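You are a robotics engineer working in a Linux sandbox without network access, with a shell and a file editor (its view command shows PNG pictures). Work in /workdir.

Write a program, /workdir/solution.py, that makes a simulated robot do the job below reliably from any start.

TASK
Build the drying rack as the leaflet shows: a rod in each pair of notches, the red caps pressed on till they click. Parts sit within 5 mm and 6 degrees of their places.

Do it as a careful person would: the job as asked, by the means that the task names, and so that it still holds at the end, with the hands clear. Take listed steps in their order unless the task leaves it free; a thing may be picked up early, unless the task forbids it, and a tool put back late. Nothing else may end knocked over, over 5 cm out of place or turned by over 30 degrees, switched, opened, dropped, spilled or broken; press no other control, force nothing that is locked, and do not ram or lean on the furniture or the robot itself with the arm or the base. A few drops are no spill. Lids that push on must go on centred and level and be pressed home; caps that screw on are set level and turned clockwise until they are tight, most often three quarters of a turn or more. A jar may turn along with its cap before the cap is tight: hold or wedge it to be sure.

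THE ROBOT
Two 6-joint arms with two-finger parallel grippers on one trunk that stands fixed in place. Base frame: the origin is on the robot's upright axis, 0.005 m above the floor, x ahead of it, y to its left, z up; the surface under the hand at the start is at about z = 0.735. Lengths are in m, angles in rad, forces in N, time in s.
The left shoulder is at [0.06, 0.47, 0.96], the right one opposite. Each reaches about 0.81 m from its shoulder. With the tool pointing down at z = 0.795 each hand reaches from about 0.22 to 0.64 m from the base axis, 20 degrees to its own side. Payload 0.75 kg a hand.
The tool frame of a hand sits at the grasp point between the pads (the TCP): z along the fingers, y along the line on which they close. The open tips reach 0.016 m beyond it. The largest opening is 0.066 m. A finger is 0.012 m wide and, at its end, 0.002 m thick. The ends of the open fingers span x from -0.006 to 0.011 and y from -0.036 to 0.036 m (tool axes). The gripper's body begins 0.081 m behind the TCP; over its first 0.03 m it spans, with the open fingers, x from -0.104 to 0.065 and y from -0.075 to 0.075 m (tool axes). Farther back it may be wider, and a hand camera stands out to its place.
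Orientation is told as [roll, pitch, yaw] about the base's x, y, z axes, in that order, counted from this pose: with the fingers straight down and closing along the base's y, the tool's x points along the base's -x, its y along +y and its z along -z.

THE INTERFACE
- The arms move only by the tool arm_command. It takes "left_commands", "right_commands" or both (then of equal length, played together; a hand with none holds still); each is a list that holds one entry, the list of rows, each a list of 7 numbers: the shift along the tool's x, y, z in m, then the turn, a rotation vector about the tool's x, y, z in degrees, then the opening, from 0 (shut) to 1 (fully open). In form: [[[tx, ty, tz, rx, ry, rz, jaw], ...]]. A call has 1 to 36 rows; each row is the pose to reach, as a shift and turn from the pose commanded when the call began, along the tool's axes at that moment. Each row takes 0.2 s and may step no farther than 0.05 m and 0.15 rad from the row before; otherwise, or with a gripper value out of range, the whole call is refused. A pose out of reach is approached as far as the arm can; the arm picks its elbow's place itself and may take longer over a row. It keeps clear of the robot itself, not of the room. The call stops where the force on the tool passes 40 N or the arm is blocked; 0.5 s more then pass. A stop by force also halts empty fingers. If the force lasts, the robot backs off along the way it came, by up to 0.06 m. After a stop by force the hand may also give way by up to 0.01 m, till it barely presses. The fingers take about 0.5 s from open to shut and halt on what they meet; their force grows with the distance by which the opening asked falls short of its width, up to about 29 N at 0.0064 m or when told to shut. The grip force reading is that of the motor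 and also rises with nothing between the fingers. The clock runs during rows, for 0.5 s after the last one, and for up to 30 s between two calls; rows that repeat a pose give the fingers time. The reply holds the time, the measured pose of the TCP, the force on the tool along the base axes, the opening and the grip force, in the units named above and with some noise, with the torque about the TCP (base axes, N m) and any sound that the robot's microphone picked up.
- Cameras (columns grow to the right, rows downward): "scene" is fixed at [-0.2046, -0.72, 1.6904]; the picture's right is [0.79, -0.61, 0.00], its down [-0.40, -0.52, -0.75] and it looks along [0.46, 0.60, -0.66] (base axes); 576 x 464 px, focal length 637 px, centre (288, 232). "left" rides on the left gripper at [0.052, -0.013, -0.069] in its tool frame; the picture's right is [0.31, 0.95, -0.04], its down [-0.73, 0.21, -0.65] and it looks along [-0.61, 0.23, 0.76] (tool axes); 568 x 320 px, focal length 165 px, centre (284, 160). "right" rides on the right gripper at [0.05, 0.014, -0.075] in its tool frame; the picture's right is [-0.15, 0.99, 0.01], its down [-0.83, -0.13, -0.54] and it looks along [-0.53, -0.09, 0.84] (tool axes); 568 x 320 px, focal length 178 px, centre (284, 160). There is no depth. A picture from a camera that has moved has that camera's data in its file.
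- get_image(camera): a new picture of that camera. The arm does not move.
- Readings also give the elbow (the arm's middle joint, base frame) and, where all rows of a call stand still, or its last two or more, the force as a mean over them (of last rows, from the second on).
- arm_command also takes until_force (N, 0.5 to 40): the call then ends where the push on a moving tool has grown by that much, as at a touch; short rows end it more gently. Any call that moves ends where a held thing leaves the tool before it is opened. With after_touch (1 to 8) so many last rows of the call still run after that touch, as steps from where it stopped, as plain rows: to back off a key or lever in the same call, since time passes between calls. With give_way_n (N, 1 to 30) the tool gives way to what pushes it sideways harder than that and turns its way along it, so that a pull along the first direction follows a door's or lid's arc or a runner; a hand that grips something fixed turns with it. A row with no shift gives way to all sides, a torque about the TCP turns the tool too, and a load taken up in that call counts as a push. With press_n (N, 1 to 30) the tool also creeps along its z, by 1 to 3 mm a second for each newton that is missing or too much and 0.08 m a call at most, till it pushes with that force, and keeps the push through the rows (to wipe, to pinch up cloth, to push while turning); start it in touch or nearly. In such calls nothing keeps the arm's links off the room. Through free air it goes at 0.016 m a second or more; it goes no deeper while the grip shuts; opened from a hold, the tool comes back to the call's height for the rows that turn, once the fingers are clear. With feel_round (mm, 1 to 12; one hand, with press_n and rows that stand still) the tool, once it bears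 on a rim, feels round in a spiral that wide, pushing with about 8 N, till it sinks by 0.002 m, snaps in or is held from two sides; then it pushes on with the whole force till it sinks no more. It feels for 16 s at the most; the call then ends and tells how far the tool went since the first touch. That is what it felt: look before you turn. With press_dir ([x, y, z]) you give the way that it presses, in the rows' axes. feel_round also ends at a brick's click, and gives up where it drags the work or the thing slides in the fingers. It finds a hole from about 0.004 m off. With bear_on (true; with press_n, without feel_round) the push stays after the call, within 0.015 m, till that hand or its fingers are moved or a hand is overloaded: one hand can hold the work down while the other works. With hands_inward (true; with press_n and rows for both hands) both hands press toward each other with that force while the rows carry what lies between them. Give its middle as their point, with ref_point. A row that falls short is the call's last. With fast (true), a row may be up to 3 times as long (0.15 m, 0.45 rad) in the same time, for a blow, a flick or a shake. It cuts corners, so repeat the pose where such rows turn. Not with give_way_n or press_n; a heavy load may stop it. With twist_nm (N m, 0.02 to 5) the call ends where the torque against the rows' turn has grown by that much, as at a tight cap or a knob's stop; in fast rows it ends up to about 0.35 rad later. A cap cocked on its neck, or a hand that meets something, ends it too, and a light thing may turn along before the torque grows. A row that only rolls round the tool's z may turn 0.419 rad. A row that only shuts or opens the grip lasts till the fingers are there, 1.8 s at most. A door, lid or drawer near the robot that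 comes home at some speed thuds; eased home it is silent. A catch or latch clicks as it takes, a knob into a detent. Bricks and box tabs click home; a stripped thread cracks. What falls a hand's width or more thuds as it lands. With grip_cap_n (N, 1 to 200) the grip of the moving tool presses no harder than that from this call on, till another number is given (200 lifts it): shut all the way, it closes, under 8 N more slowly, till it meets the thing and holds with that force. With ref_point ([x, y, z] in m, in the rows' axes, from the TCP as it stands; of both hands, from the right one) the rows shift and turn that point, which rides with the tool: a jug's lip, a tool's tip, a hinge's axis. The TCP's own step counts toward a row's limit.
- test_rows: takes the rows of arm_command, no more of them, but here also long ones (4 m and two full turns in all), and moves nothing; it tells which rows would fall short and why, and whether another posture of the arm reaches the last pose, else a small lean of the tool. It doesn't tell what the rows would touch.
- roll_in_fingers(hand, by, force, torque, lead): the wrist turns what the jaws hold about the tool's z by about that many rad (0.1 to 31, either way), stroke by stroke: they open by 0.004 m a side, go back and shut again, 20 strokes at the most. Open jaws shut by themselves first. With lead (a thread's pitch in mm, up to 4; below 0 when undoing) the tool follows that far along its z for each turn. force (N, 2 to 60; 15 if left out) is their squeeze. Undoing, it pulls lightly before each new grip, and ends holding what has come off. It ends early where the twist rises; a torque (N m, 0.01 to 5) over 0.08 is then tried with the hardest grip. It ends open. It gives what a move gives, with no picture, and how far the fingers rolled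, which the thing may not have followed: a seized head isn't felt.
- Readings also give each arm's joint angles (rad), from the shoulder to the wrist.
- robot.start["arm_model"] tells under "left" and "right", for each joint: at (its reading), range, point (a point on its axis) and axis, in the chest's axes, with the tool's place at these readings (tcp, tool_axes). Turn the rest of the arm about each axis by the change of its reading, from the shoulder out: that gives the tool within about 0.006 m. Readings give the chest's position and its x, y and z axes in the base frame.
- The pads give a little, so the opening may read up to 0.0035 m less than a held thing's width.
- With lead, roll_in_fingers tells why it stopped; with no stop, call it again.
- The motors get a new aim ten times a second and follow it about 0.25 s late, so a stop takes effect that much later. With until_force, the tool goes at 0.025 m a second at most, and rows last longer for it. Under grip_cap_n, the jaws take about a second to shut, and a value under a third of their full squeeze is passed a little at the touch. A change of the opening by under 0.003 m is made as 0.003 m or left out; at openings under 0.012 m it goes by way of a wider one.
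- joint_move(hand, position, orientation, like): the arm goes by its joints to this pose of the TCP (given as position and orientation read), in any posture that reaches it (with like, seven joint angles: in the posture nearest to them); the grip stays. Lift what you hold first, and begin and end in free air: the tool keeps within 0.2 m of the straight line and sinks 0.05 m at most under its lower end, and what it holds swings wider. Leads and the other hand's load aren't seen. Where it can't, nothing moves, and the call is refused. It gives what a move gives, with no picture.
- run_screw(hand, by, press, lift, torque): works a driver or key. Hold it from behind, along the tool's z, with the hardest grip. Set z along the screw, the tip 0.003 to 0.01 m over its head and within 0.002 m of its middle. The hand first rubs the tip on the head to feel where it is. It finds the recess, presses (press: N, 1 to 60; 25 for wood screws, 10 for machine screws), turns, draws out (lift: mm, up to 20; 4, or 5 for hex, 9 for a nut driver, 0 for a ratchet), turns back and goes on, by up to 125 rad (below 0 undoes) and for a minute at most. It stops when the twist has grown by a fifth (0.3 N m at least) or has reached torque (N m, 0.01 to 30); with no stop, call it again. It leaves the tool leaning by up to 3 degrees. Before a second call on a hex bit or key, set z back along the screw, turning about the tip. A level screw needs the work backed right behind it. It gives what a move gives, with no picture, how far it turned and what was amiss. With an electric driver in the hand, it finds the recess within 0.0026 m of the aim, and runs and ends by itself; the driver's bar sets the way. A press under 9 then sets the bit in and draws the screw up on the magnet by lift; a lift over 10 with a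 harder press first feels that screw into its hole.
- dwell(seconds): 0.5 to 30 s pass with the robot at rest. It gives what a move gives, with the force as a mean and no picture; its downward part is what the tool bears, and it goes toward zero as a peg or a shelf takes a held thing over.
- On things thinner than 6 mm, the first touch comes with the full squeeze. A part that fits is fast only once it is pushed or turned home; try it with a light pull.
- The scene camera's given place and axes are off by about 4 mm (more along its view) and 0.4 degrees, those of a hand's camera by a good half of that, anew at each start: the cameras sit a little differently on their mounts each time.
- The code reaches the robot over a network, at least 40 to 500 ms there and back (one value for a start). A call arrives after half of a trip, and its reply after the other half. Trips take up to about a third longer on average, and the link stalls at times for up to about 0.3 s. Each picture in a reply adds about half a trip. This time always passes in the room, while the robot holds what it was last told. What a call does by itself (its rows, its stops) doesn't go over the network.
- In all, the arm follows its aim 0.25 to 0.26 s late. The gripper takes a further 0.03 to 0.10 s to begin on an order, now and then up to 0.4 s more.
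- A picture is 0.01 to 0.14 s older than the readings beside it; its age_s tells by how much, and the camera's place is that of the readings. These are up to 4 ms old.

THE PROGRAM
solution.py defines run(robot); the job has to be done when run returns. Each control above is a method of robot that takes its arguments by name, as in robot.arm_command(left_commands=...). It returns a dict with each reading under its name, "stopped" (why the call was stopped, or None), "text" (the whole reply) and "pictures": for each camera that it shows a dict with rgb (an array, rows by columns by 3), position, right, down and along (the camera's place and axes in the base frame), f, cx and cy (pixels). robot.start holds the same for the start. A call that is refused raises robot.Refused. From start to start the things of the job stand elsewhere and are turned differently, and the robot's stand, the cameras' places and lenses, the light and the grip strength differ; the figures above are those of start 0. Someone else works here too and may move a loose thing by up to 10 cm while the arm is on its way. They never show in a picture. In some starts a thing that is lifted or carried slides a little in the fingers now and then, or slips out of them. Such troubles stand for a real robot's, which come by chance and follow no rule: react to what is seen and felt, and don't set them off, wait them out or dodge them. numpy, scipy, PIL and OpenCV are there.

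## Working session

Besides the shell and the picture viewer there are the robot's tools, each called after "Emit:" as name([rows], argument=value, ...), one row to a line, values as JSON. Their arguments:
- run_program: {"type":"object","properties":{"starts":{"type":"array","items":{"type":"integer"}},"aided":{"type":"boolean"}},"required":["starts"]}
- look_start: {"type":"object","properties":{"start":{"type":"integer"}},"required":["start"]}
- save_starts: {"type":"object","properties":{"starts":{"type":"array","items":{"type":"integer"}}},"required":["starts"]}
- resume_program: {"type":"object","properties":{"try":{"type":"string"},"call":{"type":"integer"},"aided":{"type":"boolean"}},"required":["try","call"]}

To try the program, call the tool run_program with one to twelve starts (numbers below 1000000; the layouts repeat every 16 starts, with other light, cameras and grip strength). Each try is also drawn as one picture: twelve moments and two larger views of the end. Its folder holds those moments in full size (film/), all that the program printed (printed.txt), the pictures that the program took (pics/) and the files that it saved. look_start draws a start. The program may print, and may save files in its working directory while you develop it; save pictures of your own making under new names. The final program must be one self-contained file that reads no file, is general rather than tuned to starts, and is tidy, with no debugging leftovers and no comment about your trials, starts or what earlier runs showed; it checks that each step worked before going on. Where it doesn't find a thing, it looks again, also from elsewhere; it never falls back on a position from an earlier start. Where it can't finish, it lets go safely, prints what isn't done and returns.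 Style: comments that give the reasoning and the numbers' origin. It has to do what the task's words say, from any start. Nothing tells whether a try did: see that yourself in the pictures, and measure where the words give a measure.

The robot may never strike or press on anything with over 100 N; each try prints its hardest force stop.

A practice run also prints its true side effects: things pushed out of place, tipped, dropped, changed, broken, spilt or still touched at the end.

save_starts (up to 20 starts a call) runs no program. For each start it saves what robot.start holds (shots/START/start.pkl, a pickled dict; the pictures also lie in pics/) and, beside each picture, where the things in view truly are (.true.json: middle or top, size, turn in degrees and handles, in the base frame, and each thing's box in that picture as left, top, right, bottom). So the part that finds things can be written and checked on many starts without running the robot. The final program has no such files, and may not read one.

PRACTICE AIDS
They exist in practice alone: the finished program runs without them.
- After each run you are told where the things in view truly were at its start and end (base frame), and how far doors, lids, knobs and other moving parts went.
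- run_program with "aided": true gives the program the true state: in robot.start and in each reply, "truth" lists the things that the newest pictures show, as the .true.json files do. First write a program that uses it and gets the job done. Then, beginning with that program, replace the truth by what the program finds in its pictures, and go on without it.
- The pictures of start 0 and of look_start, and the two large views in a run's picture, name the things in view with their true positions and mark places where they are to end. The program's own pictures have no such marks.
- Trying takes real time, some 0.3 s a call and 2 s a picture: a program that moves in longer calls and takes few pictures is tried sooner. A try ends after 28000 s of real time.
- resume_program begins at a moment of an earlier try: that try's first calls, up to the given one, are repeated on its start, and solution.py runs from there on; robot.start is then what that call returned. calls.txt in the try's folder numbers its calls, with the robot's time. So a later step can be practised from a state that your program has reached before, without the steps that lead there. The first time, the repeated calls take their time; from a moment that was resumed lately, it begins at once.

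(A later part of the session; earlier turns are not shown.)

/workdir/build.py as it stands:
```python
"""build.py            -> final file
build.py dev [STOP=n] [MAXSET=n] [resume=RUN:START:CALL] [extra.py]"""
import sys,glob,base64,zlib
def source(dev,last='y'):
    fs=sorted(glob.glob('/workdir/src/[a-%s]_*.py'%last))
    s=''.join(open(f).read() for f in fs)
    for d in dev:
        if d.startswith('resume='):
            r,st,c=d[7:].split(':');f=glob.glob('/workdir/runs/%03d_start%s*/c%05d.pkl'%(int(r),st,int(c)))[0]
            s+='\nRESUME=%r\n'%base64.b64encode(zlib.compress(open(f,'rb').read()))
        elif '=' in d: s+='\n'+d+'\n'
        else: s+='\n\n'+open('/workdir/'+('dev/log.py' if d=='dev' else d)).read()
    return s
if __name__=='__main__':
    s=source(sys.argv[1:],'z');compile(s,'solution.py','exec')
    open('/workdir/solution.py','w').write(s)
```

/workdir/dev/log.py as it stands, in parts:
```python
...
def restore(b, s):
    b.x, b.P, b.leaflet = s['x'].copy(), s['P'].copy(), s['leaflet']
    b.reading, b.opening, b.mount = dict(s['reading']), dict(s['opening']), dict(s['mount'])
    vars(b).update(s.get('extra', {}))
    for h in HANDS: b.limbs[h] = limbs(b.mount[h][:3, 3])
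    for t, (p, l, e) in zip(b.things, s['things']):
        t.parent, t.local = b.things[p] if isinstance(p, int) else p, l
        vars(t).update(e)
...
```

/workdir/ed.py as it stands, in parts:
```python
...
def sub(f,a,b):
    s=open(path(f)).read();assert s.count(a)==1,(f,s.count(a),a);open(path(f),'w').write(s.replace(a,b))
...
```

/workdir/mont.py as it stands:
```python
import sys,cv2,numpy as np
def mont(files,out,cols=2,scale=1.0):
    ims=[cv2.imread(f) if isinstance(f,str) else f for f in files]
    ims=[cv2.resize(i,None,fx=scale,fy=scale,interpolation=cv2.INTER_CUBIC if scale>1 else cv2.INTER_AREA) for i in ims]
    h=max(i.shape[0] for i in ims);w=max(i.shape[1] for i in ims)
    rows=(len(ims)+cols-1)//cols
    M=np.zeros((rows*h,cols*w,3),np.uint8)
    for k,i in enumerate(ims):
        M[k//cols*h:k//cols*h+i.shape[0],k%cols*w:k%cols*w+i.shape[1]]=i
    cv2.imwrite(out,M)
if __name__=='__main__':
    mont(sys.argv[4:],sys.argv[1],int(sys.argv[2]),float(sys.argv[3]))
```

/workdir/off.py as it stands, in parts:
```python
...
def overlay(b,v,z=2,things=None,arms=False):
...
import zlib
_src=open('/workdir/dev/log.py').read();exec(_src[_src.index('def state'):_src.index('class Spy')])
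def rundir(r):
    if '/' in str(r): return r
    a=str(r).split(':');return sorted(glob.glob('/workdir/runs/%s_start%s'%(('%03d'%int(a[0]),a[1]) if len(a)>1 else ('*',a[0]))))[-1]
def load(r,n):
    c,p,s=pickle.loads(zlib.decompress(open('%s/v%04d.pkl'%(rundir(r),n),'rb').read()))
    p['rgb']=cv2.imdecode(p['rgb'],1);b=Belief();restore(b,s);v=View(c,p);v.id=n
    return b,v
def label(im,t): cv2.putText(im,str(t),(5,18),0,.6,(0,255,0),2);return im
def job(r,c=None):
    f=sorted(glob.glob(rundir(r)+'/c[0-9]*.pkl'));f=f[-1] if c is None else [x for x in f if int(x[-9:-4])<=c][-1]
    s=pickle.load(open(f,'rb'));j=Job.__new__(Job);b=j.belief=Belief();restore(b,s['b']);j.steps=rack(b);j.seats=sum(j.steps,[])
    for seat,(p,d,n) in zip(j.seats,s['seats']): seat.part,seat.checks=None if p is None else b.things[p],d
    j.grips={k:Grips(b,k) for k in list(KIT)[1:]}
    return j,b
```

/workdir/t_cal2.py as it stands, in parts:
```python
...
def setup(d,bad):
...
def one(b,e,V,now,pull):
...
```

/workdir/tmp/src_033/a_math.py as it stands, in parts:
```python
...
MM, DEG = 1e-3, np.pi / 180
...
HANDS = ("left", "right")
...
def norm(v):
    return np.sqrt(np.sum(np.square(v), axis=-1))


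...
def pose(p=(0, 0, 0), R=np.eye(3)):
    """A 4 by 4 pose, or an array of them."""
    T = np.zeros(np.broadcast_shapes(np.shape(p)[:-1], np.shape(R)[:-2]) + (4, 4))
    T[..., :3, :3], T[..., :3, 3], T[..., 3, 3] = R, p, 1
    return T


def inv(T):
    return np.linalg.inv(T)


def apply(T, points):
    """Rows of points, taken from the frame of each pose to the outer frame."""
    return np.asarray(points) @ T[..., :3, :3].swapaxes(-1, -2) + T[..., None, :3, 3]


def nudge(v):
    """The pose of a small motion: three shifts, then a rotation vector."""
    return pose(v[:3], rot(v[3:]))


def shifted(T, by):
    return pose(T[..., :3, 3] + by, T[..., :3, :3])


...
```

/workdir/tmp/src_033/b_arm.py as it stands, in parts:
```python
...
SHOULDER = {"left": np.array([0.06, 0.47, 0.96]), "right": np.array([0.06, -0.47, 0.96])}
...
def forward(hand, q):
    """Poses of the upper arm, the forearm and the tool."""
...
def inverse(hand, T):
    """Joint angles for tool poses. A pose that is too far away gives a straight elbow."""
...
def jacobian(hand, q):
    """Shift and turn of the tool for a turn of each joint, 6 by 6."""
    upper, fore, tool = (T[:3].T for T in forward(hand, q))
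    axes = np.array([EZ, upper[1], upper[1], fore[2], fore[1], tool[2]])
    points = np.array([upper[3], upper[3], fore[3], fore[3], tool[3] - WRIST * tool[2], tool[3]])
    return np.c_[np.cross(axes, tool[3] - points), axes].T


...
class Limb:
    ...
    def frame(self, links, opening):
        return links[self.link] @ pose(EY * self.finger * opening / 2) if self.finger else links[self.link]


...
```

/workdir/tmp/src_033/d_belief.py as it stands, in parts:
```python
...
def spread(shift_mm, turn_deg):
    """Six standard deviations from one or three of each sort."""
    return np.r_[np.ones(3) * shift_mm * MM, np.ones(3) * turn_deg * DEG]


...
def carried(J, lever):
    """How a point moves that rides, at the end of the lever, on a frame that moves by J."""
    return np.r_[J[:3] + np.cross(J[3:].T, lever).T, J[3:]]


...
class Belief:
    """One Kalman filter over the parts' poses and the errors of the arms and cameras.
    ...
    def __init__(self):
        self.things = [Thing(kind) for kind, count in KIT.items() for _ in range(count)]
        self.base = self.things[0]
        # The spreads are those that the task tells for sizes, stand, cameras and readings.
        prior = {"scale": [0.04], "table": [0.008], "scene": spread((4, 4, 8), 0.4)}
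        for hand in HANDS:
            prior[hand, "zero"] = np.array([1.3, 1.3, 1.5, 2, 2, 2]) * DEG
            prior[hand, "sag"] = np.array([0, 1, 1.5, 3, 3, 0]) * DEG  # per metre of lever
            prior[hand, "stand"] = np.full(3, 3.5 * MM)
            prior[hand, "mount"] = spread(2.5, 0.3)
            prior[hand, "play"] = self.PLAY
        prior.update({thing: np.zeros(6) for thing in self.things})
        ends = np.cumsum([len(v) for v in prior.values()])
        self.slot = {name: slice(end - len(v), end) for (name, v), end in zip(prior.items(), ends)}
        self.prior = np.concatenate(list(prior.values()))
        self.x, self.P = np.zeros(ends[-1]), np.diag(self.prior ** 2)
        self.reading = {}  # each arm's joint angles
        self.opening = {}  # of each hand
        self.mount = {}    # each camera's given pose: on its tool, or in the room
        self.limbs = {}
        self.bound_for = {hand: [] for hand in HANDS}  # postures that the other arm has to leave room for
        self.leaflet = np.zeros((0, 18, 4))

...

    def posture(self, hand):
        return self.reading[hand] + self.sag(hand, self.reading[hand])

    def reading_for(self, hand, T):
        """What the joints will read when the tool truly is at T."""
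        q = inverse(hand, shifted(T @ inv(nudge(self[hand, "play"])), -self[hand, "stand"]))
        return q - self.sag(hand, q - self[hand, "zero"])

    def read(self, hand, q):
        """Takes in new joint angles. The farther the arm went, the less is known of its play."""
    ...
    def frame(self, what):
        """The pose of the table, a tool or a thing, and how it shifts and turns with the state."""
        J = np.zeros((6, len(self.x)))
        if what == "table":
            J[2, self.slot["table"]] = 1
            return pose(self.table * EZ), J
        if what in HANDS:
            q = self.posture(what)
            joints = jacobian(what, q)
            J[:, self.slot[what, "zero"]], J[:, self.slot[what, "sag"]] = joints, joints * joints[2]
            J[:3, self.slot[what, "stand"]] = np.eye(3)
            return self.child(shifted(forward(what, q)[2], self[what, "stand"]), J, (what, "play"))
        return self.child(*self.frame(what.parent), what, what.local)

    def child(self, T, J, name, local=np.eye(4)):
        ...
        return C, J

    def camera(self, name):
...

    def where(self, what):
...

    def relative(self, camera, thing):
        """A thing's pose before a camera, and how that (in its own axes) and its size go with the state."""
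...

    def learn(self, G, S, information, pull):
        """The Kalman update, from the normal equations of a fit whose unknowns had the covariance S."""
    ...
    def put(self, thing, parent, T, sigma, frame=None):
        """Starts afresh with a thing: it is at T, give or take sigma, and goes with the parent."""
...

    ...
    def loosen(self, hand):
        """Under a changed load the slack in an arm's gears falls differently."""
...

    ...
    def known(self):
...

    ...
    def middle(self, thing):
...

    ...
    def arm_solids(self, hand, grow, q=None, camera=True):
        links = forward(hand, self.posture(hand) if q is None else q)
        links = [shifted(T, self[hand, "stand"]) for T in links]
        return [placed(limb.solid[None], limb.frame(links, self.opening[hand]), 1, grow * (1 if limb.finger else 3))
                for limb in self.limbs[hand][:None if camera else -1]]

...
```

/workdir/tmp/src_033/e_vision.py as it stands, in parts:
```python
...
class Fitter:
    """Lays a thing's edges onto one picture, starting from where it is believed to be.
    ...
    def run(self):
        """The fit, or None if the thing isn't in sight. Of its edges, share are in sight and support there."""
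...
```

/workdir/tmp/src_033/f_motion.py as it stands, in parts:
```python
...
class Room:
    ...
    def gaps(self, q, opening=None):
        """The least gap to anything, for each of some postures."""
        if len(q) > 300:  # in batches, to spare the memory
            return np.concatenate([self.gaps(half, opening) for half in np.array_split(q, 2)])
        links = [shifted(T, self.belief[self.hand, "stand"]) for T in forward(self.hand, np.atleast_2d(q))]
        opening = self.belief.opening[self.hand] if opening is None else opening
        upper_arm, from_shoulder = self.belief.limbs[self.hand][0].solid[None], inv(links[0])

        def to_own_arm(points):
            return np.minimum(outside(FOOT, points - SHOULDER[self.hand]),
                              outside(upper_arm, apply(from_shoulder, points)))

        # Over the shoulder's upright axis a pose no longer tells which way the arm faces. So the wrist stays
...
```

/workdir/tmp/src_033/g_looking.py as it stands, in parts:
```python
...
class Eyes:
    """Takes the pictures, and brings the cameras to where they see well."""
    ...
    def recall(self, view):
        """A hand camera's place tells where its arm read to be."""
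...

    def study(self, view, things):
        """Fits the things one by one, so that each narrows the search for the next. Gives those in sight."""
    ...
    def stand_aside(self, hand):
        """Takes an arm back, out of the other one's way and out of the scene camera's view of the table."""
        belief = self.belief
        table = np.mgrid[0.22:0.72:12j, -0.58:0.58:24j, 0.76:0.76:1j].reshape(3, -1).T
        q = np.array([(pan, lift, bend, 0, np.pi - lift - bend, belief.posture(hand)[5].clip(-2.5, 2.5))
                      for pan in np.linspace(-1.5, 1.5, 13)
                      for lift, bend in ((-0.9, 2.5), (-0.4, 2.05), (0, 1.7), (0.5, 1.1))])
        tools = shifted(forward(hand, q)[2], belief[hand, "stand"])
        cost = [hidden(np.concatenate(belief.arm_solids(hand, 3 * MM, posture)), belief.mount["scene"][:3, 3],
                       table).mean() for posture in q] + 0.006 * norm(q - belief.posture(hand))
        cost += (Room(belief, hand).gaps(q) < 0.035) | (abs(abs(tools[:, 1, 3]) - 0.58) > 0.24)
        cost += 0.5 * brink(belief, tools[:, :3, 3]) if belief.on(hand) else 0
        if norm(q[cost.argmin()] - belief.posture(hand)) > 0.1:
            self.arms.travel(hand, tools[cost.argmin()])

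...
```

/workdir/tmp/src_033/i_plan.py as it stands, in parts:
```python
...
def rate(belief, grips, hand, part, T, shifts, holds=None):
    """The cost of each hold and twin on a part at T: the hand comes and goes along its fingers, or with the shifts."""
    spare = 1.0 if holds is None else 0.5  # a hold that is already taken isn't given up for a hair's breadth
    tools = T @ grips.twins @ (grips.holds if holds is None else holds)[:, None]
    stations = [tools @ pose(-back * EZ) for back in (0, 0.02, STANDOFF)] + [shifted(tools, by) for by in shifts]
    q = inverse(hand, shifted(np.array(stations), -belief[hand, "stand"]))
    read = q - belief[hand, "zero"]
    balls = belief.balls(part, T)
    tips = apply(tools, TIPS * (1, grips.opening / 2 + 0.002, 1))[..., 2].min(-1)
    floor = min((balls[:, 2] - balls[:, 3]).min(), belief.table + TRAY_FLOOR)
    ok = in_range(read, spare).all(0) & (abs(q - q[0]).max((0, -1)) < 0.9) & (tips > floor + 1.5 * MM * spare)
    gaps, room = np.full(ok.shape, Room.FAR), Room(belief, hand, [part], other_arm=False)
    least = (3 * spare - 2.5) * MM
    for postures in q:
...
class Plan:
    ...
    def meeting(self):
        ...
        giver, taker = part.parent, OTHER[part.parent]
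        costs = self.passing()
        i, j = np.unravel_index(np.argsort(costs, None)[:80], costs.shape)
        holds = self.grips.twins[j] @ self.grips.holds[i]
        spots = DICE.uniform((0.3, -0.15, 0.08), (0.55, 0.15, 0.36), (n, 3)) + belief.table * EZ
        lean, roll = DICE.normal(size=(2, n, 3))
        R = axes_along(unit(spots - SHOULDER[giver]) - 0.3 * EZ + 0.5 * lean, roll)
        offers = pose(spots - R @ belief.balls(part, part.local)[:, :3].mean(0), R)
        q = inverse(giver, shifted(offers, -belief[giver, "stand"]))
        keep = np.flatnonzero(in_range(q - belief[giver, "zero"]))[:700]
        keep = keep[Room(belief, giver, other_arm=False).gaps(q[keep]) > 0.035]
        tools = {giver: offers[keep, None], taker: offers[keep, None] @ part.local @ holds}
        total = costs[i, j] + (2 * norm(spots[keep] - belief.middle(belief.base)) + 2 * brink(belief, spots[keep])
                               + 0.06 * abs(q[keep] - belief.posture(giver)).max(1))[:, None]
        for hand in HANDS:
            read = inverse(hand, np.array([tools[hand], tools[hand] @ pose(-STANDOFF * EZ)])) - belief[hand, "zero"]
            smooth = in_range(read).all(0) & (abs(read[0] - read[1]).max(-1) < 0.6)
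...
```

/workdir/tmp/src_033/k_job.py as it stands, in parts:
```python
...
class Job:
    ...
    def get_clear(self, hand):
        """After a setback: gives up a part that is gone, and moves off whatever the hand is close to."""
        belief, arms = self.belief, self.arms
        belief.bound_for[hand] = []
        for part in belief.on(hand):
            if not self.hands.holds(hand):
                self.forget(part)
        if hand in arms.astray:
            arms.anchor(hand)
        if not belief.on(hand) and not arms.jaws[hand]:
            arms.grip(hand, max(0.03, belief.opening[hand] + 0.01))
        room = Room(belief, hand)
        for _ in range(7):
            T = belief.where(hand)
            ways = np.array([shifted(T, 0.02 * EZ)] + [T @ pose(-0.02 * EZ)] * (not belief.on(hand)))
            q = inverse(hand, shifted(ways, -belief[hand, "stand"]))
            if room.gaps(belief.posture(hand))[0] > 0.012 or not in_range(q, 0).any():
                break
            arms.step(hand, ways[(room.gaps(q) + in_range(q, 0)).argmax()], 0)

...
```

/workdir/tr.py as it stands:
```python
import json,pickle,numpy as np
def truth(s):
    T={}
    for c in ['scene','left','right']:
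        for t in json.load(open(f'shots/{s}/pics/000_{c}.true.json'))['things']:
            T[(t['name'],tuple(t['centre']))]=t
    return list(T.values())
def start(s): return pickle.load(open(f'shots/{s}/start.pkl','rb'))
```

```bash
cd /workdir && cat > e1.py <<'E'
from ed import *
sub('d','''np.full(3, 3.5 * MM)''','''spread(3.5, (0.35, 0.35, 0))''')
sub('d','''    def posture(self, hand):''','''    def stand(self, hand):
        """The motion that takes an arm from where it should be mounted to where it is."""
        return shifted(nudge(self[hand, "stand"]) @ pose(-SHOULDER[hand]), SHOULDER[hand])

    def links(self, hand, q):
        return self.stand(hand) @ np.array(forward(hand, q))

    def posture_for(self, hand, T):
        return inverse(hand, inv(self.stand(hand)) @ T)

    def posture(self, hand):''')
sub('d','''inverse(hand, shifted(T @ inv(nudge(self[hand, "play"])), -self[hand, "stand"]))''','''self.posture_for(hand, T @ inv(nudge(self[hand, "play"])))''')
sub('d','''            joints = jacobian(what, q)
''','''            joints, T = jacobian(what, q), self.links(what, q)[2]
            J[:, self.slot[what, "stand"]] = carried(np.eye(6), T[:3, 3] - SHOULDER[what])
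''')
sub('d','''            J[:3, self.slot[what, "stand"]] = np.eye(3)
            return self.child(shifted(forward(what, q)[2], self[what, "stand"]), J, (what, "play"))''','''            return self.child(T, J, (what, "play"))''')
sub('d','''        links = forward(hand, self.posture(hand) if q is None else q)
        links = [shifted(T, self[hand, "stand"]) for T in links]
''','''        links = self.links(hand, self.posture(hand) if q is None else q)
''')
sub('d','''        links = forward(hand, self.posture(hand) if q is None else q)
        return np.concatenate([np.c_[apply(limb.frame(links, opening or self.opening[hand]), limb.skin)
                                     + self[hand, "stand"], np.full(len(limb.skin), 0.002 if limb.finger else 0.01)]
''','''        links = self.links(hand, self.posture(hand) if q is None else q)
        return np.concatenate([np.c_[apply(limb.frame(links, opening or self.opening[hand]), limb.skin),
                                     np.full(len(limb.skin), 0.002 if limb.finger else 0.01)]
''')
sub('f','''[shifted(T, self.belief[self.hand, "stand"]) for T in forward(self.hand, np.atleast_2d(q))]''','''self.belief.links(self.hand, np.atleast_2d(q))''')
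sub('g','''shifted(forward(hand, q)[2], belief[hand, "stand"])''','''belief.links(hand, q)[2]''')
sub('i','''inverse(hand, shifted(np.array(stations), -belief[hand, "stand"]))''','''belief.posture_for(hand, np.array(stations))''')
sub('i','''inverse(giver, shifted(offers, -belief[giver, "stand"]))''','''belief.posture_for(giver, offers)''')
sub('k','''inverse(hand, shifted(ways, -belief[hand, "stand"]))''','''belief.posture_for(hand, ways)''')
sub('dev/log.py','''    b.reading, b.opening, b.mount = dict(s['reading'])''','''    if len(b.x) < len(b.prior):
        old = np.ones(len(b.prior), bool)
        for h in HANDS: old[b.slot[h, 'stand']][3:] = False
        b.x = np.zeros(len(old)); b.x[old] = s['x']; b.P = np.zeros((len(old),) * 2); b.P[np.ix_(old, old)] = s['P']
    b.reading, b.opening, b.mount = dict(s['reading'])''')
E
python e1.py; python -c "
from tr import *
print([t for t in truth(202) if 'base' in t['name'] or 'post' in t['name']][:3])"; sed -n 1,135p src/b_arm.py | grep -n "def forward" -A22; sed -n 60,125p src/c_parts.py
```

```text
[{'name': 'drying rack base', 'centre': [0.526, 0.051, 0.753], 'size': [0.287, 0.198, 0.044], 'yaw': -66.0, 'tilt': 0, 'foot_top_z': [0.731, 0.776], 'box': [303, 79, 457, 219]}, {'name': 'wooden rack post', 'centre': [0.699, -0.232, 0.751], 'size': [0.022, 0.022, 0.194], 'yaw': -161.0, 'tilt': 90, 'foot_top_z': [0.739, 0.763], 'box': [254, 219, 310, 249]}, {'name': 'wooden rack post', 'centre': [0.664, -0.244, 0.751], 'size': [0.022, 0.022, 0.194], 'yaw': -161.0, 'tilt': 90, 'foot_top_z': [0.739, 0.763], 'box': [245, 211, 303, 243]}]
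23:def forward(hand, q):
24-    """Poses of the upper arm, the forearm and the tool."""
25-    q = np.moveaxis(q, -1, 0)
26-    upper = turns(EZ, q[0]) @ turns(EY, q[1])
27-    fore = upper @ turns(EY, q[2]) @ turns(EZ, q[3])
28-    tool = fore @ turns(EY, q[4]) @ turns(EZ, q[5])
29-    elbow = SHOULDER[hand] + upper @ UPPER_ARM
30-    tcp = elbow + FOREARM * fore[..., 2] + WRIST * tool[..., 2]
31-    return pose(SHOULDER[hand], upper), pose(elbow, fore), pose(tcp, tool)
32-
33-
34-def inverse(hand, T):
35-    """Joint angles for tool poses. A pose that is too far away gives a straight elbow."""
36-    w = T[..., :3, 3] - WRIST * T[..., :3, 2] - SHOULDER[hand]
37-    a, crook = norm(UPPER_ARM), np.arctan2(UPPER_ARM[0], UPPER_ARM[2])
38-    bend = np.arccos(np.clip((norm(w) ** 2 - a * a - FOREARM ** 2) / (2 * a * FOREARM), -1, 1))
39-    pan = np.arctan2(w[..., 1], w[..., 0])
40-    lift = (np.arctan2(norm(w[..., :2]), w[..., 2]) - crook
41-            - np.arctan2(FOREARM * np.sin(bend), a + FOREARM * np.cos(bend)))
42-    M = turns(EY, -lift - bend - crook) @ turns(EZ, -pan) @ T[..., :3, :3]
43-    return np.stack([pan, lift, bend + crook, np.arctan2(M[..., 1, 2], M[..., 0, 2]),
44-                     np.arccos(np.clip(M[..., 2, 2], -1, 1)), np.arctan2(M[..., 2, 1], -M[..., 2, 0])], -1)
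45-
    def chain(self, a, b, r):
        n = int(norm(np.subtract(a, b)) / 9 + 1.9)
        self.balls = np.r_[self.balls, np.linspace((*a, r), (*b, r), n) * MM]

    def outline(self, eye):
        """The edge samples as seen from the eye, and for the flanks the direction outward."""
        points, r = self.edges[:, :3].copy(), self.edges[:, 6:]
        toward = (eye - points) * (1, 1, 0)
        sine = np.minimum(abs(r) / norm(toward)[:, None], 1)
        outward = sine * unit(toward) + np.sign(r) * np.sqrt(1 - sine ** 2) * np.cross(EZ, unit(toward))
        return points + abs(r) * outward, outward


def circle(n):
    angles = np.arange(n) * 2 * np.pi / n
    return np.c_[np.cos(angles), np.sin(angles)]


def base_shape():
    s = Shape("mint", 176, 210, [pose(-MAT_TOP * MM * EZ, rot(90 * DEG * EZ))])  # it is looked for by its mat
    s.fill(box((-0.145, -0.1, 0), (0.145, 0.1, 0.016)))
    for i in (-1, 1):
        s.line((-105, 88 * i, MAT_TOP), (105, 88 * i, MAT_TOP))
        s.line((105 * i, -88, MAT_TOP), (105 * i, 88, MAT_TOP))
        for z in (0.5, 15.5):
            s.line((-139, 100 * i, z), (139, 100 * i, z))
            s.line((145 * i, -94, z), (145 * i, 94, z))
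        for y in (-SOCKET_Y, SOCKET_Y):
            x = i * SOCKET_X
            s.tube(16, SOCKET_TOP, 13, x, y)
            s.ring(SOCKET_TOP, 13, x, y)
            s.ring(SOCKET_TOP, 6.7, x, y)
            s.chain((x, y, 28), (x, y, 36), 14)
    return s.mark("white")


def rail_shape(paint, hole):
    s = Shape(paint, 188, 22, [pose(np.array([x, 0, -16]) * MM) for x in (0, -36, 36)])  # one tooth looks like the next
    s.tumbled = list(pose(-5 * MM * EZ, turns(EX, np.array([90, 180, 270]) * DEG)) @ pose(-11 * MM * EZ))
    flanks = [(-66.9, -65.4)] + [(x + i * 6.8, x + i * 8.3) for x in NOTCHES for i in (-1, 1)] + [(66.9, 65.4)]
    profile = [(-94, 0), (-94, BAR)]
    for (foot0, top0), (foot1, top1) in zip(flanks[::2], flanks[1::2]):
        profile += [(foot0, BAR), (top0, TOOTH), (top1, TOOTH), (foot1, BAR)]
        s.fill(box((top0 * MM, -0.011, 0), (top1 * MM, 0.011, TOOTH * MM)))
    profile += [(94, BAR), (94, 0), (-94, 0)]
    s.fill(box((-0.094, -0.011, 0), (0.094, 0.011, BAR * MM)))
    for (x0, z0), (x1, z1) in zip(profile, profile[1:]):
        s.line((x1, -11, z1), (x1, 11, z1))
        s.mark(telling=1 + (abs(x1) == 94))
        for y in (-11, 11):
            s.line((x0, y, z0), (x1, y, z1))
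        s.mark()
    for i in (-1, 1):
        s.ring(BAR, hole, i * SOCKET_Y)
        s.chain((-88, 4.5 * i, 7), (88, 4.5 * i, 7), 7)
        s.chain((-62, 7 * i, 18), (62, 7 * i, 18), 4.5)
    return s.mark(telling=2)


def post_shape():
    s = Shape("wood", 190, 14, pose(R=turns(EY, [-90 * DEG, 90 * DEG])) @ pose(-95 * MM * EZ), True)
    s.tube(1.6, COLLAR - 4, 7)
    s.tube(COLLAR, SHOULDER_HEIGHT - 1.3, 7)
    s.mark()  # long flanks are found in any wood grain, too: the ends and the collar are what tells
    s.cone((0, 5.4), (1.6, 7))
    s.tube(COLLAR - 4, COLLAR, 11)
```

```bash
cd /workdir && grep -n "inverse(" src/[f-k]*.py | cut -c1-160; cat > t_cal3.py <<'E'
from t_cal2 import *
R=[];slack=Fitter.SLACK.copy()
for s in '48 146 164 202 80 104 93 91 158 101 96 149 49 92 203 205 206 188 166 33'.split()[int(sys.argv[1])::2]:
    d=[d for d in sorted(glob.glob('runs/0*_start'+s)) if glob.glob(d+'/v0014.pkl')][-1];t=[t for t in truth(s) if 'base' in t['name']][0]
    o=s;row=[]
    for tilt,sl in((0,0),(1,0),(1,.3)):
        Fitter.SLACK=slack+np.r_[spread(0,sl),0,0,0,0]
        b,e,V,now=setup(d,0)
        if not tilt:
            for h in HANDS: b.prior[b.slot[h,'stand']][3:]=0;b.x[b.slot[h,'stand']][3:]=0
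        def err():
            m=b.prior>0;B=b.where(b.base)
            return [(b.table-t['foot_top_z'][0])/MM,norm(B[:2,3]-t['centre'][:2])/MM,100*(b.scale-sum(t['size'][:2])/.49),np.sum((b.x[m]/b.prior[m])**2),np.mean(list(S.values()))]
        S=one(b,e,V,now,0)
        if not sl:row.append(err())
        if tilt:
            for i in range(2): S=one(b,e,sorted(V,key=lambda v:-S[v]),now,1)
            row.append(err())
    print(s,' | '.join('%.1f %.1f %.2f %.0f %.2f'%tuple(r) for r in row),flush=True);R.append(row)
print(np.sqrt(np.square(R).mean(0)))
E
export OMP_NUM_THREADS=1; python t_cal3.py 0 >tmp/o0 2>&1 & python t_cal3.py 1 > tmp/o1 2>&1; wait; cat tmp/o0 tmp/o1
```

```text
src/f_motion.py:89:            q = inverse(hand, shifted(T, 0.2 * size * (up * EZ - back * T[:3, 2] + 0.4 * DICE.normal(size=(24, 3)))))
src/f_motion.py:154:            self.belief.read(hand, inverse(hand, self.read_pose(hand)))
src/f_motion.py:220:        commands = [inverse(hand, self.aim[hand])]
src/g_looking.py:28:            self.belief.read(view.camera, inverse(view.camera, view.given @ inv(self.belief.mount[view.camera])))
src/g_looking.py:67:        q = inverse(hand, tools)
src/i_plan.py:237:            read = inverse(hand, np.array([tools[hand], tools[hand] @ pose(-STANDOFF * EZ)])) - belief[hand, "zero"]
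src/i_plan.py:243:            way = inverse(taker, np.array([tools[taker][a, b] @ pose(-back * EZ) for back in (0, STANDOFF)]))
src/j_hands.py:46:        wide = Room(belief, hand).gaps(inverse(hand, tool(STANDOFF)), Arms.FULL_OPENING)[0] > 0.012
src/j_hands.py:178:        belief.bound_for[hand] = inverse(hand, way_down)
48 -1.5 6.5 -0.01 11 0.76 | -1.9 6.3 0.06 12 0.75 | -1.7 6.1 0.13 10 0.76 | -2.0 6.0 0.23 8 0.76
164 -2.2 2.5 0.47 12 0.75 | -1.7 2.4 0.31 15 0.76 | -1.7 2.8 0.47 12 0.76 | -1.3 3.4 0.45 9 0.76
80 -2.0 4.6 0.37 17 0.77 | -2.4 4.0 0.61 27 0.78 | 0.6 4.4 -0.30 13 0.78 | 0.4 4.5 -0.34 10 0.78
93 -4.6 4.5 -0.02 25 0.79 | -6.6 5.3 0.35 39 0.78 | -4.1 5.3 0.43 19 0.78 | -2.8 4.5 0.27 15 0.79
158 1.9 5.3 0.15 18 0.76 | 2.1 5.0 0.11 22 0.76 | 1.9 3.9 0.11 17 0.76 | 0.7 4.9 0.16 16 0.76
96 0.9 3.5 -0.27 18 0.75 | 0.9 2.9 -0.40 19 0.75 | 0.8 3.6 -0.32 16 0.75 | 1.4 4.1 -0.43 14 0.75
49 -0.8 6.1 0.63 31 0.78 | -2.5 5.4 0.80 33 0.78 | -1.5 5.3 0.56 32 0.78 | -0.8 5.3 0.34 27 0.78
203 -4.0 1.2 0.11 28 0.84 | -3.7 0.2 0.18 32 0.84 | -4.0 0.6 0.29 28 0.84 | -4.0 1.0 0.17 26 0.84
206 0.0 1.7 0.31 20 0.81 | 0.1 1.8 0.28 21 0.81 | 0.9 2.1 0.10 18 0.81 | 1.3 1.9 0.02 16 0.80
166 -2.4 4.5 -0.01 41 0.82 | -2.3 4.1 0.12 42 0.82 | -2.3 4.5 0.11 38 0.82 | -2.0 4.0 0.10 35 0.82
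[[ 2.42  4.38  0.31 23.88  0.78]
 [ 2.93  4.16  0.39 27.86  0.78]
 [ 2.27  4.18  0.32 22.21  0.79]
 [ 1.96  4.21  0.28 19.58  0.79]]
146 -3.6 6.3 0.38 18 0.76 | -3.3 6.5 0.26 16 0.76 | -3.5 6.0 0.38 15 0.76 | -4.1 6.0 0.39 13 0.76
202 -8.7 11.0 0.23 75 0.64 | -5.6 5.4 -0.05 68 0.68 | -7.0 8.0 -0.12 67 0.67 | -5.3 6.5 -0.15 49 0.67
104 -7.2 6.4 -0.08 17 0.72 | -3.9 5.2 -0.31 17 0.72 | -3.4 5.9 -0.20 12 0.72 | -3.0 6.2 -0.15 10 0.72
91 -3.4 3.3 0.15 27 0.78 | -2.6 3.6 0.21 32 0.77 | -2.4 3.3 0.02 25 0.79 | -3.5 3.6 0.27 23 0.78
101 -1.9 2.1 0.29 13 0.82 | -1.1 2.1 0.31 11 0.82 | -2.0 1.8 0.28 11 0.82 | -1.8 2.0 0.24 10 0.82
149 -3.8 1.6 -0.46 18 0.83 | -2.5 1.7 -0.45 19 0.83 | -2.7 2.2 -0.23 16 0.83 | -3.9 0.9 -0.19 12 0.83
92 -2.9 9.5 0.36 34 0.78 | -2.5 9.7 0.34 31 0.78 | -2.1 10.0 0.40 29 0.78 | -3.3 10.5 0.59 26 0.78
205 -1.7 5.5 -0.23 13 0.80 | -1.5 5.7 -0.13 14 0.80 | -1.8 6.1 -0.03 12 0.80 | -2.3 5.6 -0.04 11 0.80
188 -0.2 9.2 0.21 30 0.83 | -0.7 8.8 0.18 31 0.83 | -1.3 9.2 0.40 28 0.83 | -1.3 9.6 0.40 24 0.83
33 1.2 4.6 -0.57 26 0.74 | 1.3 4.2 -0.49 30 0.74 | 1.3 4.4 -0.46 28 0.74 | 1.2 3.9 -0.51 24 0.74
[[ 4.29  6.68  0.33 32.17  0.77]
 [ 2.89  5.84  0.3  31.08  0.78]
 [ 3.18  6.3   0.3  28.92  0.78]
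 [ 3.23  6.2   0.34 23.1   0.77]]
```

```bash
cd /workdir && cat > t_202.py <<'E'
from t_cal2 import *
d=rundir(sys.argv[1]);b,e,V,now=setup(d,0);S=one(b,e,V,now,0)
for i in range(2): S=one(b,e,sorted(V,key=lambda v:-S[v]),now,1)
print('table %.4f scale %.4f'%(b.table,b.scale),b['scene']/spread(1,1))
for h in HANDS: print(' ',h,'zero',b[h,'zero']/DEG,'sag',b[h,'sag']/DEG,'stand',b[h,'stand']/spread(1,1),'mount',b[h,'mount']/spread(1,1))
T=[]
for v in [V[i] for i in (2,8,10,12)]:
    e.recall(v);e.study(v,[b.base]);T.append(cv2.resize(label(overlay(b,v,2,[b.base]),v.camera+'%.2f'%S[v]),(1000,563),interpolation=cv2.INTER_NEAREST));b.read(v.camera,now[v.camera])
cv2.imwrite('tmp/a.png',np.vstack([np.hstack(T[i:i+2]) for i in (0,2)]))
E
OMP_NUM_THREADS=1 python t_202.py 33:202
```

```text
table 0.7245 scale 0.9872 [ 1.86  0.08 10.84 -0.35  0.02  0.99]
  left zero [-0.47  0.78 -0.06 -0.1  -1.76 -1.04] sag [ 0.   -0.02  0.06 -3.22 -1.13  0.  ] stand [-5.32  4.55  8.02  0.72 -0.02  0.  ] mount [-1.33 -1.69 -6.03  0.08  0.08  0.07]
  right zero [-0.62  0.35 -0.28  2.39  1.8  -1.16] sag [ 0.    0.27 -0.33 -2.24 -1.44  0.  ] stand [ 4.67 -3.21 -3.43  0.98  1.01  0.  ] mount [ 2.83 -2.11  2.71  0.2  -0.3  -0.26]
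```

View /workdir/tmp/a.png

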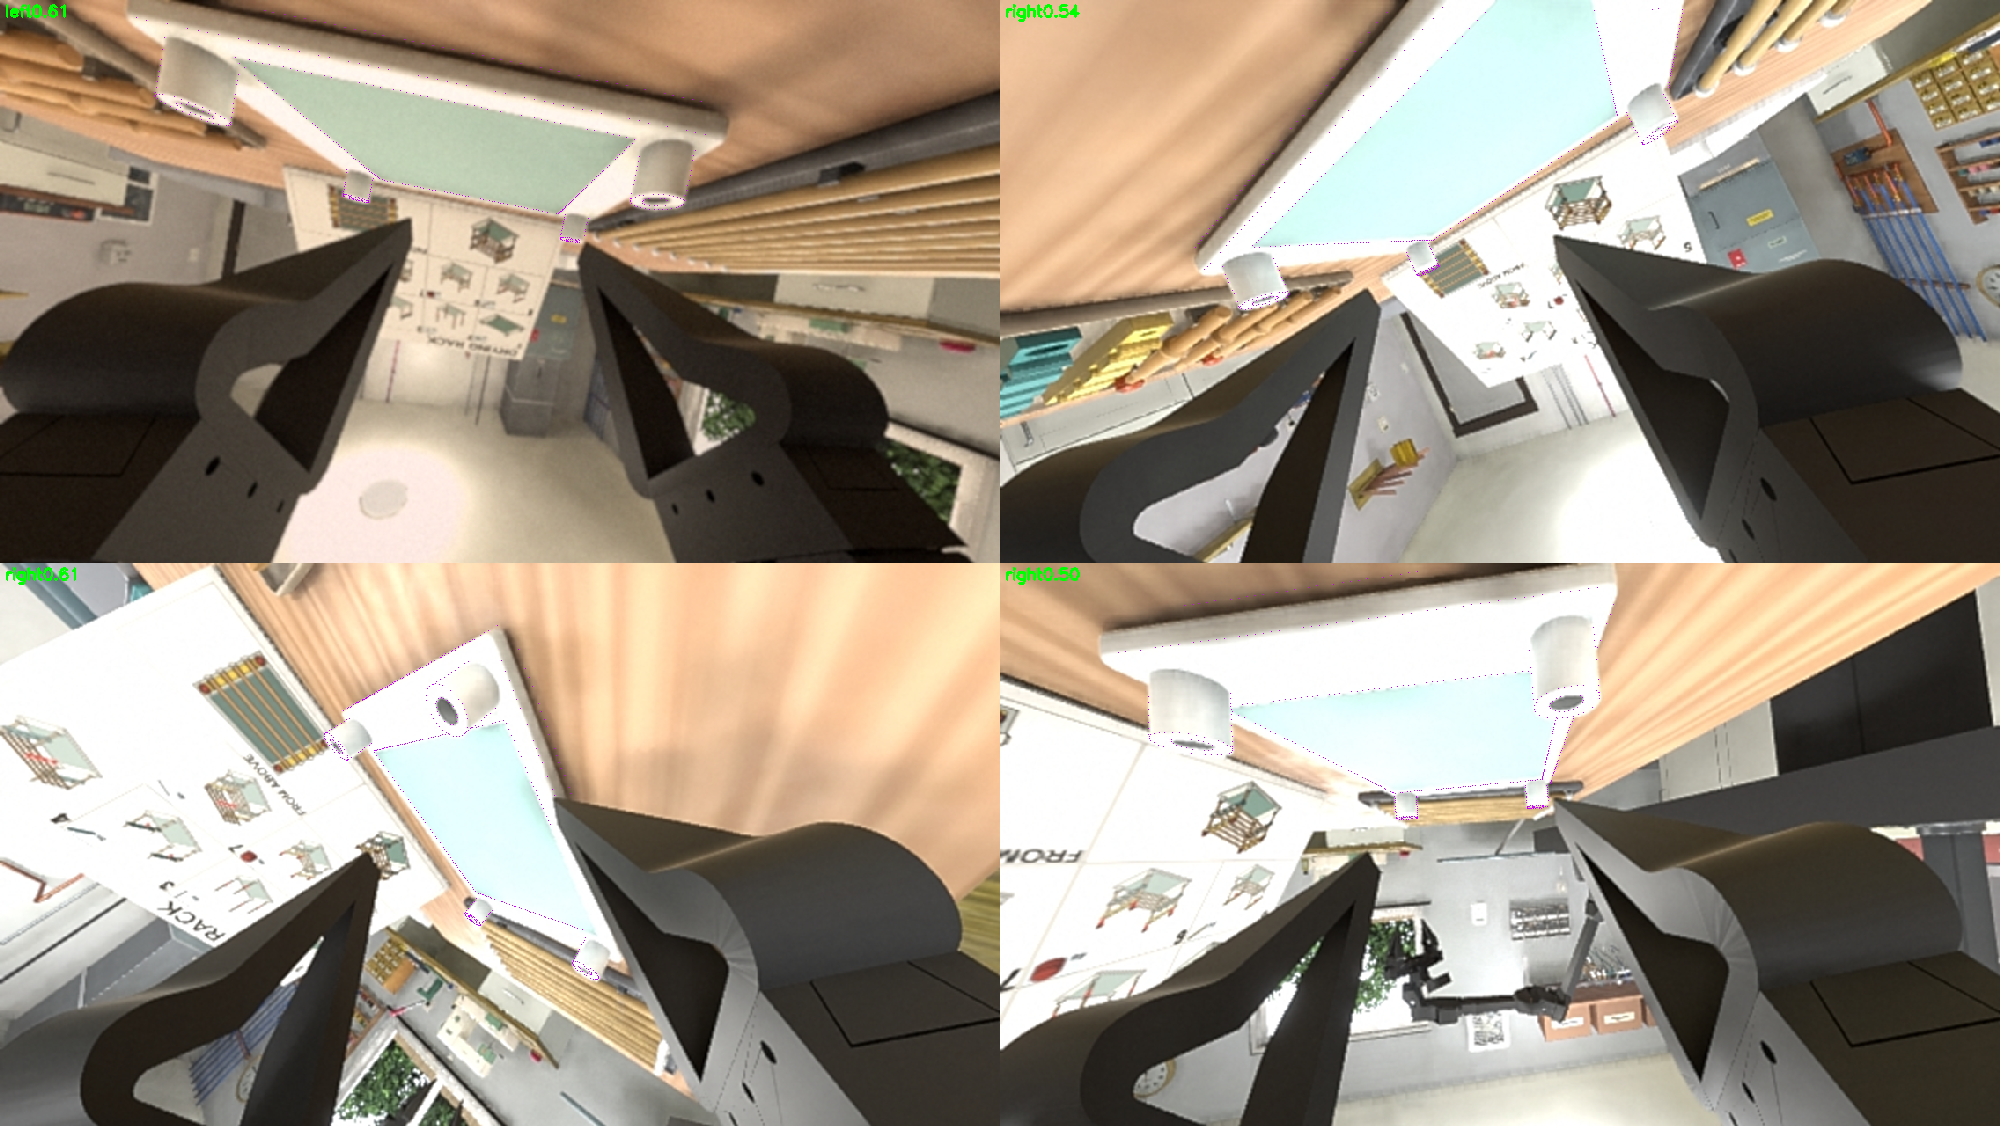

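```bash
cd /workdir && cat > t_cal4.py <<'E'
from t_cal2 import *
R=[];slack=Fitter.SLACK.copy()
for s in '48 146 164 202 80 104 93 91 158 101 96 149 49 92 203 205 206 188 166 33'.split()[int(sys.argv[1])::2]:
    d=[d for d in sorted(glob.glob('runs/0*_start'+s)) if glob.glob(d+'/v0014.pkl')][-1];TT=truth(s);t=[t for t in TT if 'base' in t['name']][0]
    c=pickle.load(open(sorted(glob.glob(d+'/c[0-9]*.pkl'))[0],'rb'));b1=Belief();restore(b1,c['b']);row=[]
    for tilt,sl,loose in((0,0,0),(1,0,0),(1,.3,0),(1,0,1)):
        Fitter.SLACK=slack+np.r_[spread(0,sl),0,0,0,0]
        b,e,V,now=setup(d,0)
        if not tilt:
            W=[load(d,n) for n in range(V[-1].id+1,c['n']+1)]
            for h in HANDS: b.prior[b.slot[h,'stand']][3:]=0;b.x[b.slot[h,'stand']][3:]=0
        if loose: e.recall=lambda v:(Eyes.recall(e,v),v.camera in HANDS and b.loosen(v.camera))
        S=one(b,e,V,now,0)
        if tilt:
            for i in range(2): S=one(b,e,sorted(V,key=lambda v:-S[v]),now,1)
        Fitter.SLACK=slack
        for b0,v in W:
            if v.camera=='scene': continue
            for h in HANDS: b.read(h,b0.reading[h]);b1.read(h,b0.reading[h])
            for p,p1 in list(zip(b.things,b1.things))[1:]:
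                if p1.parent!='table' or norm(b1.middle(p1)-v.given[:3,3])>.28: continue
                new=not p.parent
                if new: b.put(p,'table',b.camera(v.camera)[0]@b1.relative(v.camera,p1)[0],spread(8,2))
                f=Fitter(b,v,p).run()
                if f and f.support>.6 and f.share>.5: b.learn(*f.update)
                elif new: p.parent=None
        E=[]
        for p in b.known()[1:]:
            if p.kind in('post','rod'):
                m=b.middle(p);q=min((np.array(x['centre']) for x in TT),key=lambda q:norm(q-m))
                if norm((q-m)[:2])<.02: E.append(((m[2]-b.table)-(q[2]-t['foot_top_z'][0]),b.where(p)[2,2]*.1))
        E=np.array(E)/MM;row.append([*np.sqrt(np.mean(E**2,0)),abs(E[:,0]).max()])
    print(s,len(E),' | '.join('%.1f %.1f %.1f'%tuple(r) for r in row),flush=True);R.append(row)
print(np.sqrt(np.square(R).mean(0)))
E
export OMP_NUM_THREADS=1; python t_cal4.py 0 >tmp/o0 2>&1 & python t_cal4.py 1 > tmp/o1 2>&1; wait; cat tmp/o0 tmp/o1
```

```text
48 8 1.2 1.6 1.8 | 1.7 1.4 2.6 | 1.4 1.8 1.8 | 1.5 1.2 1.9
164 10 2.2 0.6 5.2 | 1.6 0.5 3.9 | 1.8 0.4 4.7 | 1.7 0.7 4.0
80 11 2.1 1.6 3.8 | 2.6 1.2 5.1 | 2.7 1.1 4.2 | 3.1 1.2 5.3
93 11 1.3 0.4 2.9 | 1.3 0.4 3.3 | 1.2 0.6 3.1 | 1.8 0.7 3.7
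158 9 2.0 2.0 4.3 | 2.2 0.6 3.7 | 2.3 0.5 3.4 | 1.9 1.9 3.4
96 10 1.4 0.6 3.4 | 1.7 0.6 3.1 | 0.9 0.4 1.6 | 2.2 0.6 3.7
49 7 3.6 1.5 4.8 | 1.9 0.7 2.9 | 2.4 0.7 3.4 | 2.3 0.8 3.2
203 11 1.9 0.7 4.1 | 1.8 0.7 3.7 | 1.8 0.6 3.6 | 2.1 0.7 4.4
206 11 1.8 0.7 4.7 | 1.1 1.0 2.7 | 1.8 0.5 4.5 | 1.4 1.1 2.6
166 11 2.2 0.8 5.6 | 2.6 1.1 4.7 | 2.1 1.2 5.0 | 1.6 0.8 4.4
[[2.07 1.18 4.2 ]
 [1.91 0.87 3.66]
 [1.91 0.89 3.7 ]
 [2.01 1.03 3.78]]
146 10 5.7 1.6 17.3 | 2.0 1.4 3.3 | 9.7 1.4 24.2 | 2.2 1.2 3.2
202 9 8.0 2.0 12.1 | 10.4 2.4 13.0 | 9.4 2.0 14.0 | 10.9 2.1 14.8
104 11 3.3 2.1 6.6 | 2.6 1.7 6.3 | 3.2 1.9 7.0 | 1.7 1.0 4.7
91 11 2.3 1.1 3.6 | 1.7 0.7 2.8 | 1.5 0.6 2.8 | 2.2 0.7 6.1
101 10 1.6 0.8 3.1 | 1.1 1.0 2.3 | 1.7 0.8 4.8 | 1.2 0.8 1.9
149 11 2.5 0.8 4.9 | 2.3 0.8 5.0 | 1.7 0.8 1.9 | 2.4 0.8 5.6
92 11 1.5 0.7 3.5 | 1.2 0.5 1.4 | 1.0 0.6 1.6 | 1.5 0.5 2.4
205 10 2.5 2.0 6.3 | 2.4 1.1 6.0 | 2.9 2.0 6.9 | 2.7 2.0 6.7
188 11 1.6 1.3 4.2 | 1.4 0.7 2.7 | 0.9 0.5 1.9 | 1.7 0.6 5.1
Traceback (most recent call last):
  File "/workdir/t_cal4.py", line 5, in <module>
    c=pickle.load(open(sorted(glob.glob(d+'/c[0-9]*.pkl'))[0],'rb'));b1=Belief();restore(b1,c['b']);row=[]
                       ~~~~~~~~~~~~~~~~~~~~~~~~~~~~~~~~~~~^^^
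IndexError: list index out of range
```

```bash
cd /workdir && cat > t1.py <<'E'
from off import *
for s in '202 48 146 164 205 206 203'.split():
    T={t['name'].split()[-1]:t for t in truth(s)};S=start(s)
    print(s,{k:(max(t['size']),round(t['foot_top_z'][0]-T['base']['foot_top_z'][0],3)) for k,t in T.items() if k in('base','post','rod','rail','cap')},[S['pictures'][c]['f'] for c in('left','right')])
d=rundir('33:202');c=pickle.load(open(sorted(glob.glob(d+'/c[0-9]*.pkl'))[0],'rb'));b=Belief();restore(b,c['b']);TT=truth(202)
print(b.table)
for p in b.known():
    m=b.middle(p);q=min((np.array(x['centre']) for x in TT),key=lambda q:norm(q-m));print(p.kind,q,(m-q)/MM)
E
python t1.py; ./lg 33 202 0 60 travel
```

```text
202 {'base': (0.287, 0.0), 'post': (0.194, 0.008), 'rail': (0.186, 0.005), 'rod': (0.297, 0.01)} [153.6, 174.2]
48 {'base': (0.272, 0.0), 'post': (0.184, 0.008), 'rail': (0.177, 0.005), 'rod': (0.282, 0.01)} [171.7, 178.3]
146 {'base': (0.273, 0.0), 'post': (0.185, 0.008), 'rail': (0.177, 0.005), 'rod': (0.282, 0.01)} [175.3, 151.8]
164 {'base': (0.285, 0.0), 'post': (0.193, 0.008), 'rail': (0.185, 0.005), 'rod': (0.295, 0.01)} [168.4, 182.3]
205 {'base': (0.284, 0.0), 'post': (0.192, 0.008), 'rail': (0.184, 0.005), 'rod': (0.294, 0.01)} [156.4, 166.2]
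206 {'base': (0.303, 0.0), 'post': (0.205, 0.009), 'rail': (0.197, 0.006), 'rod': (0.314, 0.011)} [153.8, 164.7]
203 {'base': (0.273, 0.0), 'post': (0.185, 0.008), 'rail': (0.177, 0.005), 'rod': (0.283, 0.01)} [148.5, 157.7]
0.7216593701247429
base [0.53 0.05 0.75] [0.47 2.63 0.07]
teal rail [ 0.51 -0.29  0.75] [ -1.97   0.88 -15.8 ]
yellow rail [ 0.56 -0.29  0.75] [ -1.42  -0.03 -16.15]
yellow rail [ 0.48 -0.31  0.75] [ -2.73   2.06 -14.94]
cap [ 0.43 -0.33  0.75] [  48.73 -105.43  -18.77]
cap [ 0.56 -0.29  0.75] [  -7.02 -120.68  -19.43]
cap [ 0.59 -0.27  0.75] [  50.19 -125.13  -23.15]
cap [ 0.66 -0.24  0.75] [  53.48 -125.69  -22.36]
rod [0.44 0.27 0.75] [  8.2  -27.11  -3.87]
rod [0.44 0.27 0.75] [ 1.24  4.35 -4.11]
rod [0.43 0.3  0.75] [ 1.    2.28 -0.2 ]
rod [0.42 0.36 0.75] [1.02 3.74 0.79]
rod [0.43 0.33 0.75] [0.76 3.89 0.01]
rod [0.41 0.39 0.75] [1.28 3.95 1.12]
rod [0.4  0.42 0.75] [-0.41  3.92  1.45]
rod [0.4  0.45 0.75] [-1.09  3.26  4.61]
post [ 0.66 -0.24  0.75] [ -7.35  24.05 -28.96]
post [ 0.7  -0.23  0.75] [ -0.19   2.22 -19.37]
post [ 0.59 -0.27  0.75] [ -2.42   3.15 -17.29]
post [ 0.63 -0.26  0.75] [ -3.26   1.95 -16.13]
8 find v1 base  left [] .3s
11 find v2 base base0[52.5 6.2 76.6] z[0 0 1.0] left [] .7s
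13 see v3 left  base0 .69/1207(19.7,3.0)
16 see v4 left  base0 .60/1555(1.4,.6)
18 see v5 left  base0 .74/1423(6.0,.3)
20 see v6 left  base0 .71/1365(.5,.1)
22 see v7 left  base0 .69/1195(2.3,.2)
25 see v8 left  base0 .78/1432(2.5,.5)
29 see v9 right  base0 .49/1264(13.3,2.4)
32 see v10 right  base0 .28/1396(0,0)
34 see v11 right  base0 .34/1255(0,0)
36 see v12 right  base0 .50/1278(36.9,4.1)
38 see v13 right  base0 .51/1479(8.5,.8)
40 see v14 right  base0 .50/1519(1.2,1.0)
42 see v1 scene  base0 .84/1050(7.9,.9)
42 see v3 left  base0 .73/1195(12.3,.9)
42 see v4 left  base0 .61/1566(8.9,.9)
42 see v5 left  base0 .74/1413(1.7,.3)
42 see v6 left  base0 .71/1370(1.7,.3)
42 see v7 left  base0 .69/1202(5.4,.4)
42 see v8 left  base0 .79/1430(1.6,.6)
42 see v9 right  base0 .51/1298(5.3,.9)
42 see v10 right  base0 .57/1156(11.3,1.3)
42 see v11 right  base0 .60/854(9.8,1.1)
42 see v12 right  base0 .59/1137(5.0,.7)
42 see v13 right  base0 .49/1506(8.3,1.1)
42 see v14 right  base0 .52/1521(3.0,.8)
42 see v15 scene  base0 .90/748(.1,.1)
42 find v15 teal rail  left [] .2s
42 find v15 yellow rail  left [1.5 1.5 1.5] 1.8s
42 find v15 cap  left [1.8 1.6 1.6] 1.1s
42 find v15 rod  left [1.5 1.5 1.5] 1.4s
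42 find v15 post  left [.8 .7 .6] 1.5s
44 see v16 right 
44 find v16 teal rail  left [1.7 .9] .9s
44 find v16 yellow rail  left [1.6 1.5 .9] 2.2s
44 find v16 cap cap5[47.8 -44.1 72.2] z[0 0 1.0] cap6[54.8 -41.1 72.2] z[0 0 1.0] cap7[64.2 -39.7 72.0] z[0 0 1.0] left [1.8] .3s
44 find v16 rod  left [1.0] .9s
44 find v16 post  left [.6 .7 .6] 1.4s
46 see v17 right  cap7 .87/270(10.8,.3)
46 find v17 teal rail  left [] .0s
46 find v17 yellow rail  left [.6 .5 1.0] 2.1s
46 find v17 cap cap8[71.8 -37.3 72.7] z[0 0 1.0] left [] .1s
46 find v17 rod  left [.8 .8 .8] 1.3s
46 find v17 post post17[65.7 -22.1 72.1] z[-.3 .9 0] post18[70.0 -22.9 72.8] z[.3 -.9 0] left [1.4 1.0 .8] 2.1s
48 see v18 right  cap5 .92/172(1.5,.5) cap6 .84/157(2.3,.7) cap7 .98/39(3.5,.5) post17 .15/514(3.3,.6) post18 .66/541(5.7,.6)
48 find v18 teal rail teal1[51.3 -29.4 73.1] z[0 0 1.0] left [] 2.2s
48 find v18 yellow rail yell3[55.7 -29.0 73.0] z[0 0 1.0] yell4[47.3 -30.7 73.1] z[.1 0 1.0] left [] 2.4s
48 find v18 rod  left [.7] .9s
48 find v18 post post19[59.1 -26.8 73.4] z[.3 -1.0 0] post20[62.6 -25.6 73.4] z[.3 -.9 0] left [] 1.7s
51 see v19 left  base0 .71/899(4.4,.5)
51 find v19 teal rail  left [] .1s
51 find v19 rod rod9[44.7 24.2 74.6] z[1.0 .2 0] rod10[44.0 27.3 74.7] z[1.0 .2 0] left [] .9s
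53 see v20 left  rod9 .78/415(1.8,.9) rod10 .79/464(1.5,.8)
53 find v20 teal rail  left [] .1s
53 find v20 rod rod11[43.2 30.3 74.9] z[1.0 .2 0] rod12[41.7 36.5 74.9] z[1.0 .2 0] rod13[42.3 33.3 75.0] z[1.0 .2 0] rod14[41.3 39.6 75.0] z[1.0 .2 0] rod15[39.5 42.9 74
55 see v21 left  rod9 .85/214(7.6,1.1) rod10 .79/282(8.1,1.1) rod11 .90/291(5.7,1.1) rod12 .82/234(2.1,1.2) rod13 .96/254(2.0,1.3) rod14 .99/210(2.9,1.2) rod15 .59/373(9.
55 find v21 teal rail  left [] .1s
55 find v21 rod rod16[39.4 45.6 75.6] z[1.0 .2 0] left [] 1.0s
58 see v22 left  base0 .63/902(3.0,.5) rod9 .81/264(2.9,.8) rod10 .83/270(3.1,.7) rod11 .77/285(9.6,1.0) rod12 .76/285(2.9,.6) rod13 .73/273(6.0,.8)
58 find v22 teal rail  left [] .1s
60 see v23 left  base0 .93/938(.7,.2) rod9 .64/339(1.5,.2) rod10 .47/235(1.7,.1) rod11 .49/116(2.3,.8) rod12 .50/85(1.7,.2) rod13 .46/110(1.4,.4)
60 find v23 teal rail  left [] .1s
```

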